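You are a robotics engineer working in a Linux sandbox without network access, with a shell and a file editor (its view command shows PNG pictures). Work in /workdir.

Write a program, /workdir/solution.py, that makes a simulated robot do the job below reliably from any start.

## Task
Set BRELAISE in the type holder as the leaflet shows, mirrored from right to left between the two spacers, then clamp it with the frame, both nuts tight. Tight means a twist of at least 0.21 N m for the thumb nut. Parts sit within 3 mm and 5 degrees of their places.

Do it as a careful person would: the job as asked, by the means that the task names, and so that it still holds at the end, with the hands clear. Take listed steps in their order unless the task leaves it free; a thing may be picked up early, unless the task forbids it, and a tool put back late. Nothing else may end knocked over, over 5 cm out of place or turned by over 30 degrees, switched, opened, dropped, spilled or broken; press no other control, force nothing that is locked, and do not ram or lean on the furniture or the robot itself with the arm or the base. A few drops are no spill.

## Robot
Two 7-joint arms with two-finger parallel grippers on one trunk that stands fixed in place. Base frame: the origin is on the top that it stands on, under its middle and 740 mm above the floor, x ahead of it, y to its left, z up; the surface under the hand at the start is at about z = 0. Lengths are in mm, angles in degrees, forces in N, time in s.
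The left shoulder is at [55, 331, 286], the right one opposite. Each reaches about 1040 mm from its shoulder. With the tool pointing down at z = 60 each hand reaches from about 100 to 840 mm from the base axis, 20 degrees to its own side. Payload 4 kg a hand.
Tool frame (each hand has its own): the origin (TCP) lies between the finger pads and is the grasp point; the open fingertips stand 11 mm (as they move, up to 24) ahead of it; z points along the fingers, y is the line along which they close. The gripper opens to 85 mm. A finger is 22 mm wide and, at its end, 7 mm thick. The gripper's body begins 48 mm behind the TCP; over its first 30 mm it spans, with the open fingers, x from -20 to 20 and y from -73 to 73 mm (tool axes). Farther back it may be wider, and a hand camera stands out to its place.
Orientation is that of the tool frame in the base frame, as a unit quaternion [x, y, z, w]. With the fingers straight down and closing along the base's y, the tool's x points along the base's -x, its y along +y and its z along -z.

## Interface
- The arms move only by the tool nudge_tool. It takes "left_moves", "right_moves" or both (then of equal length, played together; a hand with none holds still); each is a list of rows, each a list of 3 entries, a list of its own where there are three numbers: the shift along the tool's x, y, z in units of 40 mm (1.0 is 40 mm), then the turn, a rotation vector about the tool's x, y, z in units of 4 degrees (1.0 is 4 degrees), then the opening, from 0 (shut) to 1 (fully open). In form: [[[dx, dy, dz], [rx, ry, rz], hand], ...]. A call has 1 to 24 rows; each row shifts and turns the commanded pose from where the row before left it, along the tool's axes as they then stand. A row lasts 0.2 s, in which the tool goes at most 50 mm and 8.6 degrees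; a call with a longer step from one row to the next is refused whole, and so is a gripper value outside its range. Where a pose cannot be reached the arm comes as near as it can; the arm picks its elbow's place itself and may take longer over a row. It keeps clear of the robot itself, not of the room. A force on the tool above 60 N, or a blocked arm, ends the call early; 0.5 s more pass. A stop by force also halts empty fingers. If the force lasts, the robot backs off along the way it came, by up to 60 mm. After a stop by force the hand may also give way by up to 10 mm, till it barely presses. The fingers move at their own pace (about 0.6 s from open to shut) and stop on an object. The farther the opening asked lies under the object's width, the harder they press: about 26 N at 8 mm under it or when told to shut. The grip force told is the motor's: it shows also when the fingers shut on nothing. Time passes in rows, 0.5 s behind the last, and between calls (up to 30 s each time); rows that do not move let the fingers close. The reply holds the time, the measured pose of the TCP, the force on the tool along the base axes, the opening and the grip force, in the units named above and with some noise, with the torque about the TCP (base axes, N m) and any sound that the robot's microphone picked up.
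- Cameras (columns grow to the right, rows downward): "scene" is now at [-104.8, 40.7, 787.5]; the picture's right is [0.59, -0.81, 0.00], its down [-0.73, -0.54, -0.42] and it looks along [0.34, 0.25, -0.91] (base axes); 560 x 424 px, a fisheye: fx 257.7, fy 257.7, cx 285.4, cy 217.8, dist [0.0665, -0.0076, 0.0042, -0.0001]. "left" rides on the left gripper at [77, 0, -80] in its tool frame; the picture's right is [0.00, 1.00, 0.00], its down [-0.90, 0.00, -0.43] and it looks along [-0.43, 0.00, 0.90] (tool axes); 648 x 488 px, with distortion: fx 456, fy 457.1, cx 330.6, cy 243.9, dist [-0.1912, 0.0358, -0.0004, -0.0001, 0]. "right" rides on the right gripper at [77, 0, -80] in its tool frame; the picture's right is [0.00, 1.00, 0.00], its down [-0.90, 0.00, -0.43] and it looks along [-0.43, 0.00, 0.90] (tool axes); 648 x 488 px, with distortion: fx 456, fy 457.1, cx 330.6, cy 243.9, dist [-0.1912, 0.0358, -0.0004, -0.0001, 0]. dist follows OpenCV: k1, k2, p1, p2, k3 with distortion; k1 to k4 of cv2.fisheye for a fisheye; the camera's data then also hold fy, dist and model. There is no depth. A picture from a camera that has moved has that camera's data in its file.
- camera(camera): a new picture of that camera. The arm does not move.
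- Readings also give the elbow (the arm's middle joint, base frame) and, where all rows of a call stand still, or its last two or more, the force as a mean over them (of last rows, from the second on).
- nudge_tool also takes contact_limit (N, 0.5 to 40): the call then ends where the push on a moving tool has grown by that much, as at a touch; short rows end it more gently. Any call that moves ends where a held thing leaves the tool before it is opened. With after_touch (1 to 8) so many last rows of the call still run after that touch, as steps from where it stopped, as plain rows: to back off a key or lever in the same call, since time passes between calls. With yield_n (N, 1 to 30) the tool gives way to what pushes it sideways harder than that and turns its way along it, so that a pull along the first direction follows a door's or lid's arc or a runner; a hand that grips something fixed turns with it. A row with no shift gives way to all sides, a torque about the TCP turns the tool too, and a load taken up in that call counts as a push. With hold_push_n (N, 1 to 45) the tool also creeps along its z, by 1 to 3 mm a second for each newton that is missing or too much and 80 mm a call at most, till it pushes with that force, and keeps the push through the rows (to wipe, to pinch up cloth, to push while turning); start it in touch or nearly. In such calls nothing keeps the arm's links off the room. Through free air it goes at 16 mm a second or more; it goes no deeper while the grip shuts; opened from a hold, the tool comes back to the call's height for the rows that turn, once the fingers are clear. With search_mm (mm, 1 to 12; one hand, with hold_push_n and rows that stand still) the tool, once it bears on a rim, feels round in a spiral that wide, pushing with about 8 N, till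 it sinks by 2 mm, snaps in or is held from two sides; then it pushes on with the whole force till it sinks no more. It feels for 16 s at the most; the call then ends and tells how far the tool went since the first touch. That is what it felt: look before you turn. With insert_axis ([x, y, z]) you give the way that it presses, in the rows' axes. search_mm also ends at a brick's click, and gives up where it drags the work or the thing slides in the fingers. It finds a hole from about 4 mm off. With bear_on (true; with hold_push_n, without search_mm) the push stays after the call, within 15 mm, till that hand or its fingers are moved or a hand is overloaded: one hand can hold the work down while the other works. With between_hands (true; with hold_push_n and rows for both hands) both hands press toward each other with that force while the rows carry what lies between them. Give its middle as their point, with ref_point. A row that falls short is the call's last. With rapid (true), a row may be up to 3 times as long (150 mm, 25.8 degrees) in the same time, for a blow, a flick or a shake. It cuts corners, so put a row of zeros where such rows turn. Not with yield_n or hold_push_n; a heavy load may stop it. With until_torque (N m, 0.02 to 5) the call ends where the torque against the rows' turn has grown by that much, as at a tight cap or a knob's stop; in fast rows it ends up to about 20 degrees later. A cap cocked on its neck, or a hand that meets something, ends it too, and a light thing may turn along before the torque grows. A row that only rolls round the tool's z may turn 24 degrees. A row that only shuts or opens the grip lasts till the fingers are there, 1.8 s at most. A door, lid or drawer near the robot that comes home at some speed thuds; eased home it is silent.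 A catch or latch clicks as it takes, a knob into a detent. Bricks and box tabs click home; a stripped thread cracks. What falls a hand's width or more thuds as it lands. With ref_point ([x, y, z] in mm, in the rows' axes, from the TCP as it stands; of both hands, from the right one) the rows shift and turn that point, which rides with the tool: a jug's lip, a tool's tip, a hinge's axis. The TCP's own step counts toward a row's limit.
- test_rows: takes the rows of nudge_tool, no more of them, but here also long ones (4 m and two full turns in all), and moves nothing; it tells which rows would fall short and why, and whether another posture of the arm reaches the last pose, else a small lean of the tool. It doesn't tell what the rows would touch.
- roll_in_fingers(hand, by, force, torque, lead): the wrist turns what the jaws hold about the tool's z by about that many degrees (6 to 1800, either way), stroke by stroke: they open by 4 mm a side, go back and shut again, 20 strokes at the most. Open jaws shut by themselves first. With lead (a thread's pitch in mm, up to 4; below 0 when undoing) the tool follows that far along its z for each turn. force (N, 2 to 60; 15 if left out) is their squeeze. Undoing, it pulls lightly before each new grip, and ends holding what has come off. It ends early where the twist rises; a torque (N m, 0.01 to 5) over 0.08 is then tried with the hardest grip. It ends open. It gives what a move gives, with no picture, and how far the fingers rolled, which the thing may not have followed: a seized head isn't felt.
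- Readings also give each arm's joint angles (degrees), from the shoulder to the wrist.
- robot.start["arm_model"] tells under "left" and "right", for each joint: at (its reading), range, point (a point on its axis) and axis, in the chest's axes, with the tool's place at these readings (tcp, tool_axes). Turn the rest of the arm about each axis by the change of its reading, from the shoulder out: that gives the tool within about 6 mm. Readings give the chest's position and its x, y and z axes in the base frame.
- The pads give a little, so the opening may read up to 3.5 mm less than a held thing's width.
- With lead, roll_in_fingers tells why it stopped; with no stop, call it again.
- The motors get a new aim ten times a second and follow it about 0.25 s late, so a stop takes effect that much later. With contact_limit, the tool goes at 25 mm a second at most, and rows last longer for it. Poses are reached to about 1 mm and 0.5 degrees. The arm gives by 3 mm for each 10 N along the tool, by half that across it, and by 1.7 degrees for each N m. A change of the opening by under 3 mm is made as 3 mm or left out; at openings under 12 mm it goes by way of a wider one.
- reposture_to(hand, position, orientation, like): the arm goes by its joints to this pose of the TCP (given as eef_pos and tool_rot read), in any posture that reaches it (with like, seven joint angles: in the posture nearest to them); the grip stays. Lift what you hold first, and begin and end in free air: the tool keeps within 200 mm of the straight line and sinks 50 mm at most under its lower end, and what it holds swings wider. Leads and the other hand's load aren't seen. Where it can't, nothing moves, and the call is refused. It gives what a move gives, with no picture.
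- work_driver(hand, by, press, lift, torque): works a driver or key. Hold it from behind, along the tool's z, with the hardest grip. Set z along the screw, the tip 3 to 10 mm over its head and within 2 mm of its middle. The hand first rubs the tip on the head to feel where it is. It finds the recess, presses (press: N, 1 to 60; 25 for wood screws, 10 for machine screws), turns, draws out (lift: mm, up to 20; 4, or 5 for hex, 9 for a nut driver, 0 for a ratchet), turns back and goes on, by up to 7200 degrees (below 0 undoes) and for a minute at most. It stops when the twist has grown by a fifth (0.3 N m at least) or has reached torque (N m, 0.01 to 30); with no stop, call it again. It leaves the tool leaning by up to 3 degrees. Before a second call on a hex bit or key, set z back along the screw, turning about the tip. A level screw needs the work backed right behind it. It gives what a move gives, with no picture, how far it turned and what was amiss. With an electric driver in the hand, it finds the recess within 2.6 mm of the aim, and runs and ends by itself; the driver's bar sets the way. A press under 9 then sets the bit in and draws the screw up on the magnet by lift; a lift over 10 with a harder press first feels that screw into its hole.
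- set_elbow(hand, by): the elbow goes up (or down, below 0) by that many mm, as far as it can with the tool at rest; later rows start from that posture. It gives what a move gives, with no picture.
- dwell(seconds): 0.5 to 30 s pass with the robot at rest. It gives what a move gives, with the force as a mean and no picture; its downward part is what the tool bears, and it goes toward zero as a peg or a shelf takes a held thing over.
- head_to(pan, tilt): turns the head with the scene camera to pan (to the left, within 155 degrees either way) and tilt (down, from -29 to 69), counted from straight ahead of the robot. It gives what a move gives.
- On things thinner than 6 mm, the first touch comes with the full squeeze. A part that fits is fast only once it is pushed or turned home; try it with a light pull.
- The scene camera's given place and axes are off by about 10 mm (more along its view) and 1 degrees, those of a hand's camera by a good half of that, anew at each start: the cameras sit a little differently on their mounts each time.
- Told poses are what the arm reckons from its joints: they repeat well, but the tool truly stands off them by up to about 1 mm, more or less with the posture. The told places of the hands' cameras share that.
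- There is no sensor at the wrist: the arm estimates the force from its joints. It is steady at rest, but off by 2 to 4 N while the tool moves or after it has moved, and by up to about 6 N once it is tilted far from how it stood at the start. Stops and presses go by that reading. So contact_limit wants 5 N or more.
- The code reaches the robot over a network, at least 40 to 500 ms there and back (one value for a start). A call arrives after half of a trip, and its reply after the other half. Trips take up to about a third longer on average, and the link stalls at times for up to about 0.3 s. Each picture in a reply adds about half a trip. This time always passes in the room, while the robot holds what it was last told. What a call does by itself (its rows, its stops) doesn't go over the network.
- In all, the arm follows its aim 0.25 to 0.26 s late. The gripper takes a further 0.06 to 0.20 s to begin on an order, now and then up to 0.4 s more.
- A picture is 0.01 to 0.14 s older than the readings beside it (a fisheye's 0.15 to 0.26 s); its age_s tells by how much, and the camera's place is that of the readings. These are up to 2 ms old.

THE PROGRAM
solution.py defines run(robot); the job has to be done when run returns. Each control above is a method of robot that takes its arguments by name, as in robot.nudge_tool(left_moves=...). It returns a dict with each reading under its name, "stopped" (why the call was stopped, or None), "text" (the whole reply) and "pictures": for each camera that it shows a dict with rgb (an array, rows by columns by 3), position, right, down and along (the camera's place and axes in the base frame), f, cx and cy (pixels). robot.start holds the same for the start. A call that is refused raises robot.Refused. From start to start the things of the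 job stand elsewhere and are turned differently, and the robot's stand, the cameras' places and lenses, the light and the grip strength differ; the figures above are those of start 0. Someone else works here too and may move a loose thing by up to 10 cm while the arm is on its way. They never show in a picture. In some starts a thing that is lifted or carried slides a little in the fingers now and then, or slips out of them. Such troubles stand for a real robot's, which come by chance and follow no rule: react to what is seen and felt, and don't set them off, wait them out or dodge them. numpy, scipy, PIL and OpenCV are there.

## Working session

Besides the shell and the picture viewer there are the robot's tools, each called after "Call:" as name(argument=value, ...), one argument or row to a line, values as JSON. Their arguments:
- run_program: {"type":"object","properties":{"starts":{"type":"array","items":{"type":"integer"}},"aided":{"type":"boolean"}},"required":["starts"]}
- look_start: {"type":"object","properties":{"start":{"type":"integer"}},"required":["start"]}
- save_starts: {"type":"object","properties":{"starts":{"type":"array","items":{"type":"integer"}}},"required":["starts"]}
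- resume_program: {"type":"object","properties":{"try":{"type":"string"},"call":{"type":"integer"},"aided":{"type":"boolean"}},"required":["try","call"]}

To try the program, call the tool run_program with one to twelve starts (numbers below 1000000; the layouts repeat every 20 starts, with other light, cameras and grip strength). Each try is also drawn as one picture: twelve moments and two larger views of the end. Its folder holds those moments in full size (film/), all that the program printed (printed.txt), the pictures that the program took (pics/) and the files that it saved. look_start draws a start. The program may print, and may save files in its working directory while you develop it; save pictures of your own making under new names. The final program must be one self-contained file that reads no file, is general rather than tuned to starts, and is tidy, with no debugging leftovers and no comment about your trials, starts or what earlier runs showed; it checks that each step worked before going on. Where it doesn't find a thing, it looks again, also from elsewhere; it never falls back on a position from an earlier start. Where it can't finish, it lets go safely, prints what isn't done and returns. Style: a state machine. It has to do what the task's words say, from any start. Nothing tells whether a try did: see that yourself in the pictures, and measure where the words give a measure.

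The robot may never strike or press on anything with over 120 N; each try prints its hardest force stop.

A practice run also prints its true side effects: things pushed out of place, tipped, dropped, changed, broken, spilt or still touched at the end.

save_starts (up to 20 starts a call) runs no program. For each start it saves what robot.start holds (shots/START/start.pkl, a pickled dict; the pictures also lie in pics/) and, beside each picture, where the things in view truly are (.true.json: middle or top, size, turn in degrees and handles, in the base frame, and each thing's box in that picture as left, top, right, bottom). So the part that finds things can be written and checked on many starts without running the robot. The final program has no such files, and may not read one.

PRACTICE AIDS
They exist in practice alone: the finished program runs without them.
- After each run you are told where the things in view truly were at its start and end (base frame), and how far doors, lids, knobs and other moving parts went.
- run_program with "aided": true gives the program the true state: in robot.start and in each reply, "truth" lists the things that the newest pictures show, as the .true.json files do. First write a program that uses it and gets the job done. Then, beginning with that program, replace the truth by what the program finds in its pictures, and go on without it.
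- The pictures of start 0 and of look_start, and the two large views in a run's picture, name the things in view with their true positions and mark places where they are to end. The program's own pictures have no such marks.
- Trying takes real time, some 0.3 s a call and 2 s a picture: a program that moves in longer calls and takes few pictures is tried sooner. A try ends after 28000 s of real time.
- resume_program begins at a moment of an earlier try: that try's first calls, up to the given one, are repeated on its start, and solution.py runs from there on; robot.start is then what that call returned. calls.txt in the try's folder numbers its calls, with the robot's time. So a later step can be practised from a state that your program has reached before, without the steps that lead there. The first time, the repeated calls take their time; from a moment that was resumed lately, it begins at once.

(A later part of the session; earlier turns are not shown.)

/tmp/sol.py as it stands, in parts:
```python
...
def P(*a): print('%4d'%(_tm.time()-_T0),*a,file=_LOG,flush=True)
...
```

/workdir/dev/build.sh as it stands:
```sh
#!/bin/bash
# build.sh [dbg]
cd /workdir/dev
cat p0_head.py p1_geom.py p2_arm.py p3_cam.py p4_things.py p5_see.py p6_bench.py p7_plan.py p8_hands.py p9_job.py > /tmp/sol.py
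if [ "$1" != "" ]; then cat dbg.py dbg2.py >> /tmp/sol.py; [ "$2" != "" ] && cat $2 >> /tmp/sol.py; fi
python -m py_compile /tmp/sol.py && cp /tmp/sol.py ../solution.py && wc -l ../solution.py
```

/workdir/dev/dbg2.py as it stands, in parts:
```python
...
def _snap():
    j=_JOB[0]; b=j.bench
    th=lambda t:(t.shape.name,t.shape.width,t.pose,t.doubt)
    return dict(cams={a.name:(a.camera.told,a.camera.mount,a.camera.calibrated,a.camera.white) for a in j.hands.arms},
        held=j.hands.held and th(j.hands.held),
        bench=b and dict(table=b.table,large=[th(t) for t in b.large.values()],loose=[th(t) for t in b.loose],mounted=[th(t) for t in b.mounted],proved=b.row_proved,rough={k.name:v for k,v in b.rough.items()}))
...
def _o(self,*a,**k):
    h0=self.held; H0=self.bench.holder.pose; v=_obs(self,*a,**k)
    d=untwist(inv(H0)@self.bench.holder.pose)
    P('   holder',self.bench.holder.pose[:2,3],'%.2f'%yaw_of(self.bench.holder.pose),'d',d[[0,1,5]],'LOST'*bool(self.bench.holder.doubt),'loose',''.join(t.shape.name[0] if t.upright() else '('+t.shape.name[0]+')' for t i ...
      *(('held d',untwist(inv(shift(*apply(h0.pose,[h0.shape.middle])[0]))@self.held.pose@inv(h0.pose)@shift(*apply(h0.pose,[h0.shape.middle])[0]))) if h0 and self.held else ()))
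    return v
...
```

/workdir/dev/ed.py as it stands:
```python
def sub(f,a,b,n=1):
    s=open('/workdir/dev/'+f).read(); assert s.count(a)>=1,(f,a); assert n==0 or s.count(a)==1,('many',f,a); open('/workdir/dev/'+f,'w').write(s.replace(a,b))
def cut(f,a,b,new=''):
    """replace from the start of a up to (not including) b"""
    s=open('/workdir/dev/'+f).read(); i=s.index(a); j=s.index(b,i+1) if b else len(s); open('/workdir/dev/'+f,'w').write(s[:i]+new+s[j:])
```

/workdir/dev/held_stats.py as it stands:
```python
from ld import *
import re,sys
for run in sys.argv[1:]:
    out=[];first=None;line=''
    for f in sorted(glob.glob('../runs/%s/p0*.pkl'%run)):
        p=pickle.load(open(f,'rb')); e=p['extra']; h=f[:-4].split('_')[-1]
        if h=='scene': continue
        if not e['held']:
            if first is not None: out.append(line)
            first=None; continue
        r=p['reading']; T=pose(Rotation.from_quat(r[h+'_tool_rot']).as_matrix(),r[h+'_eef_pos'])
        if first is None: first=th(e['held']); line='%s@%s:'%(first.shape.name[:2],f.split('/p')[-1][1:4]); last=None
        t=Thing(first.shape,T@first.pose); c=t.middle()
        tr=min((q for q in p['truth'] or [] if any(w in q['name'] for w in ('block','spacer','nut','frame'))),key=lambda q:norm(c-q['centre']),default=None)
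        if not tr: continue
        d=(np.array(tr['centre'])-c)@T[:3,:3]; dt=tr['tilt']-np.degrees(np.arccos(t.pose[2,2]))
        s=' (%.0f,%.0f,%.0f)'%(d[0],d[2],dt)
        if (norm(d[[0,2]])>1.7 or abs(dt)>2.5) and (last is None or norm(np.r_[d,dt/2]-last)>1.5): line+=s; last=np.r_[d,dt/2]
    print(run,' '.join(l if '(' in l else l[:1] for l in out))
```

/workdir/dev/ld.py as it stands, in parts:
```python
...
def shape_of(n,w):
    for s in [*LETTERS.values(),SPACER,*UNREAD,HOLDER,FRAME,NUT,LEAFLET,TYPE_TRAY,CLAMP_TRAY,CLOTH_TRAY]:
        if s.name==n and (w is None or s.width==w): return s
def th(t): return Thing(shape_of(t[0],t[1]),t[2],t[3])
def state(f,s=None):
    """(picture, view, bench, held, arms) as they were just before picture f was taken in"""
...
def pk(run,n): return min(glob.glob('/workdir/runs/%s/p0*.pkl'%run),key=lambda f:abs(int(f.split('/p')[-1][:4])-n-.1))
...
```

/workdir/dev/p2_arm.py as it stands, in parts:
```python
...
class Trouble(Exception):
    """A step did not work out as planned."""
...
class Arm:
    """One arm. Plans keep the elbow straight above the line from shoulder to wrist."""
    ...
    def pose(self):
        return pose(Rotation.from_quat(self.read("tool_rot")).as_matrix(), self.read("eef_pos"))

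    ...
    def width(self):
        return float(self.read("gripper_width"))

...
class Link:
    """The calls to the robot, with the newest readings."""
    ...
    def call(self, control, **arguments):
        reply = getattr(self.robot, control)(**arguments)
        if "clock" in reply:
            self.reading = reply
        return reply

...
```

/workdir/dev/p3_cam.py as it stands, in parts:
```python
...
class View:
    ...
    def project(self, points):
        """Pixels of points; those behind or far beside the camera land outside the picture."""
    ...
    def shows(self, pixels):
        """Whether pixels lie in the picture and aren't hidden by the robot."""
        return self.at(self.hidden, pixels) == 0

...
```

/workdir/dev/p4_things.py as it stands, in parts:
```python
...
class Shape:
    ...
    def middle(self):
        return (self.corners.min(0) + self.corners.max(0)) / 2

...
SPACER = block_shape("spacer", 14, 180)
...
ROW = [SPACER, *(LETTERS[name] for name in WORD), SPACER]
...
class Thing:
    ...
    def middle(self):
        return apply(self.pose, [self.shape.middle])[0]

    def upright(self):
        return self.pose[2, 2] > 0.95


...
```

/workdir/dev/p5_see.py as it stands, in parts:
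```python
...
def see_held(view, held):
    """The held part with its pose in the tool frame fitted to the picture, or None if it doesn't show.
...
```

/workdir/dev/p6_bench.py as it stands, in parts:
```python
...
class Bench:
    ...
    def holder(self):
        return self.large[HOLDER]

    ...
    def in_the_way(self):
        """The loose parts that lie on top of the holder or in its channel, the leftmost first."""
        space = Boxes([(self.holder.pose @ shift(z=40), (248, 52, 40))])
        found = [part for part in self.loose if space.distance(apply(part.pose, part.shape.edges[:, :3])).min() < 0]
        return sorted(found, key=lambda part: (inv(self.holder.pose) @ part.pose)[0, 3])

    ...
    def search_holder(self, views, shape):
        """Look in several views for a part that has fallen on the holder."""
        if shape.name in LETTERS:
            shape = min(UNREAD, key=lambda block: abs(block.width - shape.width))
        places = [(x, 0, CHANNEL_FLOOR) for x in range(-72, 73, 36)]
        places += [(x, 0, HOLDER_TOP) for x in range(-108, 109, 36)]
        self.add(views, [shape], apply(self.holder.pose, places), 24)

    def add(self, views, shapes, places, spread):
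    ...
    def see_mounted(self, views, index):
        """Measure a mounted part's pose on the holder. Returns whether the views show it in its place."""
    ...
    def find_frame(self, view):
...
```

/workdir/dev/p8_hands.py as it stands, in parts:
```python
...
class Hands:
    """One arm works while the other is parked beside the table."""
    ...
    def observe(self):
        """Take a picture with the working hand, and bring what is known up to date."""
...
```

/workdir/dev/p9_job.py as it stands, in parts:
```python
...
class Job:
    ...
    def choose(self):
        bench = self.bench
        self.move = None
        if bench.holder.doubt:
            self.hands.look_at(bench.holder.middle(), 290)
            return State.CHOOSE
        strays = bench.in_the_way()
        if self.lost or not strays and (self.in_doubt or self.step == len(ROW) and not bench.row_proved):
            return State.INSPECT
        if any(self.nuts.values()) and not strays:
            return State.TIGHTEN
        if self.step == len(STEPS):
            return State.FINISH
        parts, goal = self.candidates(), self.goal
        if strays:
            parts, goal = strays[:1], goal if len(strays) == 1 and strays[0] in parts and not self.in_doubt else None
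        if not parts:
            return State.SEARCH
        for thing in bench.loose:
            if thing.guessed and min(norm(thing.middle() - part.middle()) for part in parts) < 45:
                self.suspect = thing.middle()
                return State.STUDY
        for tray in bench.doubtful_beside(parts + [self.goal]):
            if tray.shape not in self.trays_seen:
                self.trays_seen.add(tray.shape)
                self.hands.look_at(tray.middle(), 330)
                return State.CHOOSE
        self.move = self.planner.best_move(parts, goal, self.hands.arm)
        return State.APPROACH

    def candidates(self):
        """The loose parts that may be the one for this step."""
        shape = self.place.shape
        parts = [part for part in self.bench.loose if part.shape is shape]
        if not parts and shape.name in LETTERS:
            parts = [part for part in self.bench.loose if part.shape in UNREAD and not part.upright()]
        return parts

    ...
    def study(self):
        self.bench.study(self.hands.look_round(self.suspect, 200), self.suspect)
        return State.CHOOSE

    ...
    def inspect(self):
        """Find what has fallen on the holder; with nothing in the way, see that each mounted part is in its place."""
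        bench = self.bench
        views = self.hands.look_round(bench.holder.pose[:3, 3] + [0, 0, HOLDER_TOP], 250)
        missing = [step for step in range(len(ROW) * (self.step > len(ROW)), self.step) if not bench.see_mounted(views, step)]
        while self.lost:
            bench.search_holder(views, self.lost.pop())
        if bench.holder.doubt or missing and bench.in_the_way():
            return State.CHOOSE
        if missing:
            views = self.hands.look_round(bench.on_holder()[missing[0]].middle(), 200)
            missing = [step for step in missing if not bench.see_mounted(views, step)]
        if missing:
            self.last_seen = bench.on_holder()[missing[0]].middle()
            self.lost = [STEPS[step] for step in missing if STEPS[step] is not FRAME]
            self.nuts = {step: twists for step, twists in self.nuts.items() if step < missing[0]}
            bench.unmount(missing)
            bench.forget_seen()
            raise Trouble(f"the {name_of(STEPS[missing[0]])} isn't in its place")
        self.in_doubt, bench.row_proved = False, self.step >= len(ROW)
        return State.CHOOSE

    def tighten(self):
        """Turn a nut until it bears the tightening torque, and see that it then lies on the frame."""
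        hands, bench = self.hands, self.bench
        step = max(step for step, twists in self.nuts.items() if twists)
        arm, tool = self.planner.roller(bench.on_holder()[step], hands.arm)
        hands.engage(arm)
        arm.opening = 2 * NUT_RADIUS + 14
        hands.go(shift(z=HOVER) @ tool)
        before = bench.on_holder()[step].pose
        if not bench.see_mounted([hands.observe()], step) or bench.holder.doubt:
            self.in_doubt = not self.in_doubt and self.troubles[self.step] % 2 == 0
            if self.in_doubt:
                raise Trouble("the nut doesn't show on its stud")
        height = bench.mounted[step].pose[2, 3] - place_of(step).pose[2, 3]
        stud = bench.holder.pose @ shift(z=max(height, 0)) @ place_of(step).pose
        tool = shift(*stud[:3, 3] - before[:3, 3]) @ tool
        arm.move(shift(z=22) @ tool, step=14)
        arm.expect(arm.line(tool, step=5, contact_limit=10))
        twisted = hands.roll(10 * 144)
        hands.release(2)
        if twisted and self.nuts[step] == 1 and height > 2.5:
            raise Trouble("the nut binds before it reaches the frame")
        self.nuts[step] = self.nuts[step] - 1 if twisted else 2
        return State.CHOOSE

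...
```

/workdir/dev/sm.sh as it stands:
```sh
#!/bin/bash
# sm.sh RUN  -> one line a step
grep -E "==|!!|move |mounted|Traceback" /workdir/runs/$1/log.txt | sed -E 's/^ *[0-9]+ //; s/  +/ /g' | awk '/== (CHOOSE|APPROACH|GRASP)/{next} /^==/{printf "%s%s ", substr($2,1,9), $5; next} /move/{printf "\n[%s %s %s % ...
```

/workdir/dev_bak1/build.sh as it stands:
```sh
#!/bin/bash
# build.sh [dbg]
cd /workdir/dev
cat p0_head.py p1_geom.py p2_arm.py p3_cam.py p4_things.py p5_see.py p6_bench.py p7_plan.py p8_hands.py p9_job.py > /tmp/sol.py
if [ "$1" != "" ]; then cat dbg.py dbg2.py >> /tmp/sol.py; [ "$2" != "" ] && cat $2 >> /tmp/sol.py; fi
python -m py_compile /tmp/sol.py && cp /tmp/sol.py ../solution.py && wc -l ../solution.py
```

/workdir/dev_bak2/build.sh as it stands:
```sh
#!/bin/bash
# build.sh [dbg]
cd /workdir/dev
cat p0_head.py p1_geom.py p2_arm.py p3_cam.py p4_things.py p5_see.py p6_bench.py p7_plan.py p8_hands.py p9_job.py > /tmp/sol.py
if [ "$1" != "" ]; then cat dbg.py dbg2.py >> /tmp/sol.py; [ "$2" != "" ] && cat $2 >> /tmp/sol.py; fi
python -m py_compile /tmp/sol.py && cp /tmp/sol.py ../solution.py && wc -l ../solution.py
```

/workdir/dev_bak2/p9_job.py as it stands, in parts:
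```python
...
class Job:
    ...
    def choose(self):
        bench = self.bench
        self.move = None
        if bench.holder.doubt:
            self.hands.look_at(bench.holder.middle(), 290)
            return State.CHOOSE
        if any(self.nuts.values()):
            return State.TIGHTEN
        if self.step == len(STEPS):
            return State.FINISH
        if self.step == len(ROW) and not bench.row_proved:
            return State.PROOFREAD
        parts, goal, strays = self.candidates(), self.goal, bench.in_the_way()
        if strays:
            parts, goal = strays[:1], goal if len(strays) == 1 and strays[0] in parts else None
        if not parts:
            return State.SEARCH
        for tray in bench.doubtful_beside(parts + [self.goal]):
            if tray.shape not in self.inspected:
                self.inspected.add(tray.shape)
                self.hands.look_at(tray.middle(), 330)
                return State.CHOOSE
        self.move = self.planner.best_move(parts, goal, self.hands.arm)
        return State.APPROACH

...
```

```bash
cd /workdir/dev; python - <<'E'
from ed import *
f='p9_job.py'
cut(f,'        if not bench.see_mounted([hands.observe()], step) or','        height = bench.mounted','''        self.in_doubt = not bench.see_mounted([hands.observe()], step)
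        if bench.holder.doubt:
            raise Trouble("the type holder isn't where it was")
''')
sub(f,"if twisted and self.nuts[step] == 1 and height > 2.5:","if twisted and self.nuts[step] == 1 and height > 2.5 and not self.in_doubt:")
sub(f,"strays = bench.in_the_way()\n","strays = bench.in_the_way() if self.step <= len(ROW) else []\n")
sub(f,"if any(self.nuts.values()) and not strays:","if any(self.nuts.values()):")
sub(f,'''        parts, goal = self.candidates(), self.goal
        if strays:
            parts, goal = strays[:1], goal if len(strays) == 1 and strays[0] in parts and not self.in_doubt else None
''','''        parts, goal = (strays[:1], None) if strays else (self.candidates(), self.goal)
''')
sub(f,'''        missing = [step for step in range(len(ROW) * (self.step > len(ROW)), self.step) if not bench.see_mounted(views, step)]
''','''        unclamped = range(self.step) if self.step <= len(ROW) else [self.step - 1]
        missing = [step for step in unclamped if not bench.see_mounted(views, step)]
''')
sub('dbg2.py',"th=lambda t:(t.shape.name,t.shape.width,t.pose,t.doubt)","th=lambda t:(t.shape.name,t.shape.width,t.pose,t.doubt,t.guessed)")
sub('dbg2.py',"''.join(t.shape.name[0] if t.upright() else '('+t.shape.name[0]+')' for t in self.bench.loose),","''.join((t.shape.name[0] if t.upright() else '('+t.shape.name[0]+')')+'?'*t.guessed for t in self.bench.loose),'h%d'%len(self.bench.hints),")
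sub('ld.py',"def th(t): return Thing(shape_of(t[0],t[1]),t[2],t[3])","def th(t): return Thing(shape_of(t[0],t[1]),*t[2:])")
open('dbg2.py','a').write('''
def _desc(t): return '%s%g [%.0f %.0f %.0f] tilt %.0f'%(t.shape.name,t.shape.width,*t.middle(),np.degrees(np.arccos(np.clip(t.pose[2,2],-1,1))))
_TRUTH=[[]]
_pic=Link.picture
def _p2(self,camera):
    r=self.call("camera",camera=camera); _TRUTH[0]=(r.get('truth') or [])+_TRUTH[0][:80]; return r["pictures"][camera]
Link.picture=_p2
_idf=identify
def identify(views,shapes,places,spread,others):
    t0=_tm.time(); r=_idf(views,shapes,places,spread,others); c=r.middle() if r else np.mean(places,0)
    tr=[q for q in _TRUTH[0] if any(w in q['name'] for w in ('block','spacer','nut')) and norm((c-q['centre'])[:2])<(12 if r else 25)][:1]
    P('   identify',len(places),np.round(np.mean(places,0)),'->',r and _desc(r),'TRUE',[(q['name'][:8],q['centre'],q['tilt']) for q in tr],'%.0fs'%(_tm.time()-t0)); return r
identify=identify
''')
open('inject.py','w').write('''
_RNG=[None]; _DROPS=[0]; _ARMED=[None]
_go=Hands.go
def _g(self,tool,arm=None):
    if _RNG[0] is None: _RNG[0]=np.random.default_rng(int(abs(self.bench.holder.pose[0,3])*1000)%100000)
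    import inspect as _in
    who=_in.stack()[1].function
    if self.held and who in ('set_block','start_nut','lay_frame') and _DROPS[0]<7 and _RNG[0].random()<0.38:
        _ARMED[0]=min(_RNG[0].random()*1.35,1); _DROPS[0]+=1
    try: return _go(self,tool,arm)
    finally: _ARMED[0]=None
Hands.go=_g
_fo=Arm.follow
def _f(self,poses,**k):
    if _ARMED[0] is None or len(poses)<5: return _fo(self,poses,**k)
    n=int(_ARMED[0]*len(poses)); _ARMED[0]=None; poses=list(poses)+[poses[-1]]*3
    if n>18: _fo(self,poses[:n-6]); poses=poses[n-6:]; n=6
    rows=self.rows(poses[:n+3])
    for r in rows[n:]: r[2]=min((self.width()+8)/85,1)
    P('!! INJECT drop')
    self.link.call('nudge_tool',**{self.name+'_moves':rows}); self.aim=poses[:n+3][-1]; _fo(self,[self.aim]*4)
    return 'injected drop'
Arm.follow=_f
''')
E
sed -i 's/==|!!|move |mounted|Traceback/==|!!|move |mounted|identify|Traceback/' sm.sh
python - <<'E'
from ld import *
import time
for n in (551,554,557):
    p,v,b,h,A=state(pk('016_start8',n)); t=time.time(); print([x.middle() for x in b.find_frame(v)],time.time()-t)
# held spacers
for run,ns in (('016_start9',range(37,41)),('016_start4',(63,65,97)),('016_start9',(208,209,238,261)),('016_start8',range(30,60))):
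  seen=set()
  for n in ns:
    f=pk(run,n)
    if f in seen: continue
    seen.add(f); p,v,b,h,A=state(f)
    if h:
        r=see_held(v,h); print(run,f[-14:-9],h.shape.name,r and np.round(r.middle()-h.middle(),1),end='; ')
print()
S=[state(pk('016_start9',n)) for n in (21,23,25,27,29)]
for s in S: print(s[1].eye,[ (t.shape.name,t.middle()) for t in s[2].loose if t.shape is SPACER])
b=S[-1][2]; b.hints=[]; b.loose=[t for t in b.loose if t.shape is not SPACER]
for pt in ([219,70,14],[219,116,14]):
    vs=[s[1] for s in S if s[1].shows(s[1].project(pt))][:3]; t=time.time()
    b.study(vs,np.array(pt,float)); print(len(vs),b.loose[-1].shape.name,b.loose[-1].middle(),b.loose[-1].pose[2,2],time.time()-t)
t=time.time(); S=[state(pk('016_start9',n)) for n in (118,120)]; b=S[-1][2]; b.mounted=[]; b.hints=[]; n=len(b.loose); b.search_holder([s[1] for s in S],SPACER); print(len(b.loose)-n,b.loose[-1].middle(),b.loose[-1].pose[2,2],time.time()-t, [(q['centre'],q['tilt']) for q in S[0][0]['truth'] if 'spacer' in q['name']])
E
```

```text
[array([ 192.11, -366.56,   18.79])] 0.2587549686431885
[array([ 192.03, -366.26,   18.78])] 0.18753552436828613
[array([ 192.24, -366.36,   18.77])] 0.19470787048339844
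016_start9 p0038 spacer [ 0.  -0.2  0.1]; 016_start9 p0040 spacer [ 0. -0.  0.]; 016_start4 p0064 B [ 0. -0. -0.]; 016_start4 p0097 E [ 0. -0. -0.]; 016_start9 p0209 B [ 0.  -0.1 -0.1]; 016_start9 p0239 B [ 0.  -0.1 -0. ]; 016_start9 p0262 B [-0. -0. -0.]; 016_start8 0042_ spacer [ 0.   0.2 -0. ]; 016_start8 0044_ spacer [0.  0.1 0. ]; 016_start8 0046_ spacer [0.  0.2 0. ]; 016_start8 0048_ spacer None; 016_start8 0055_ spacer [ 0.   0.1 -0. ]; 016_start8 0058_ spacer None; 
[217.75  65.38 318.31] []
[237.68 -87.8   95.93] [('spacer', array([219.43,  70.09,  12.94])), ('spacer', array([215.69, 117.33,  13.44]))]
[133.28  -4.54 318.37] []
[ 12.88 -94.83 317.58] []
[356.01 -21.13 318.26] []
3 spacer [219.68  70.06  13.96] 0.9999999161254697 0.8659687042236328
3 spacer [218.65 117.03  13.54] 0.9922926306687765 7.249657154083252
1 [ 235.32 -202.48   23.38] -0.2259891913843637 13.754257678985596 [([219.0, 116.0, 14.0], 0), ([234.0, -200.0, 24.0], 87)]
```

```bash
cd /workdir/dev; ./build.sh dbg inject.py
```

```text
2640 ../solution.py
```

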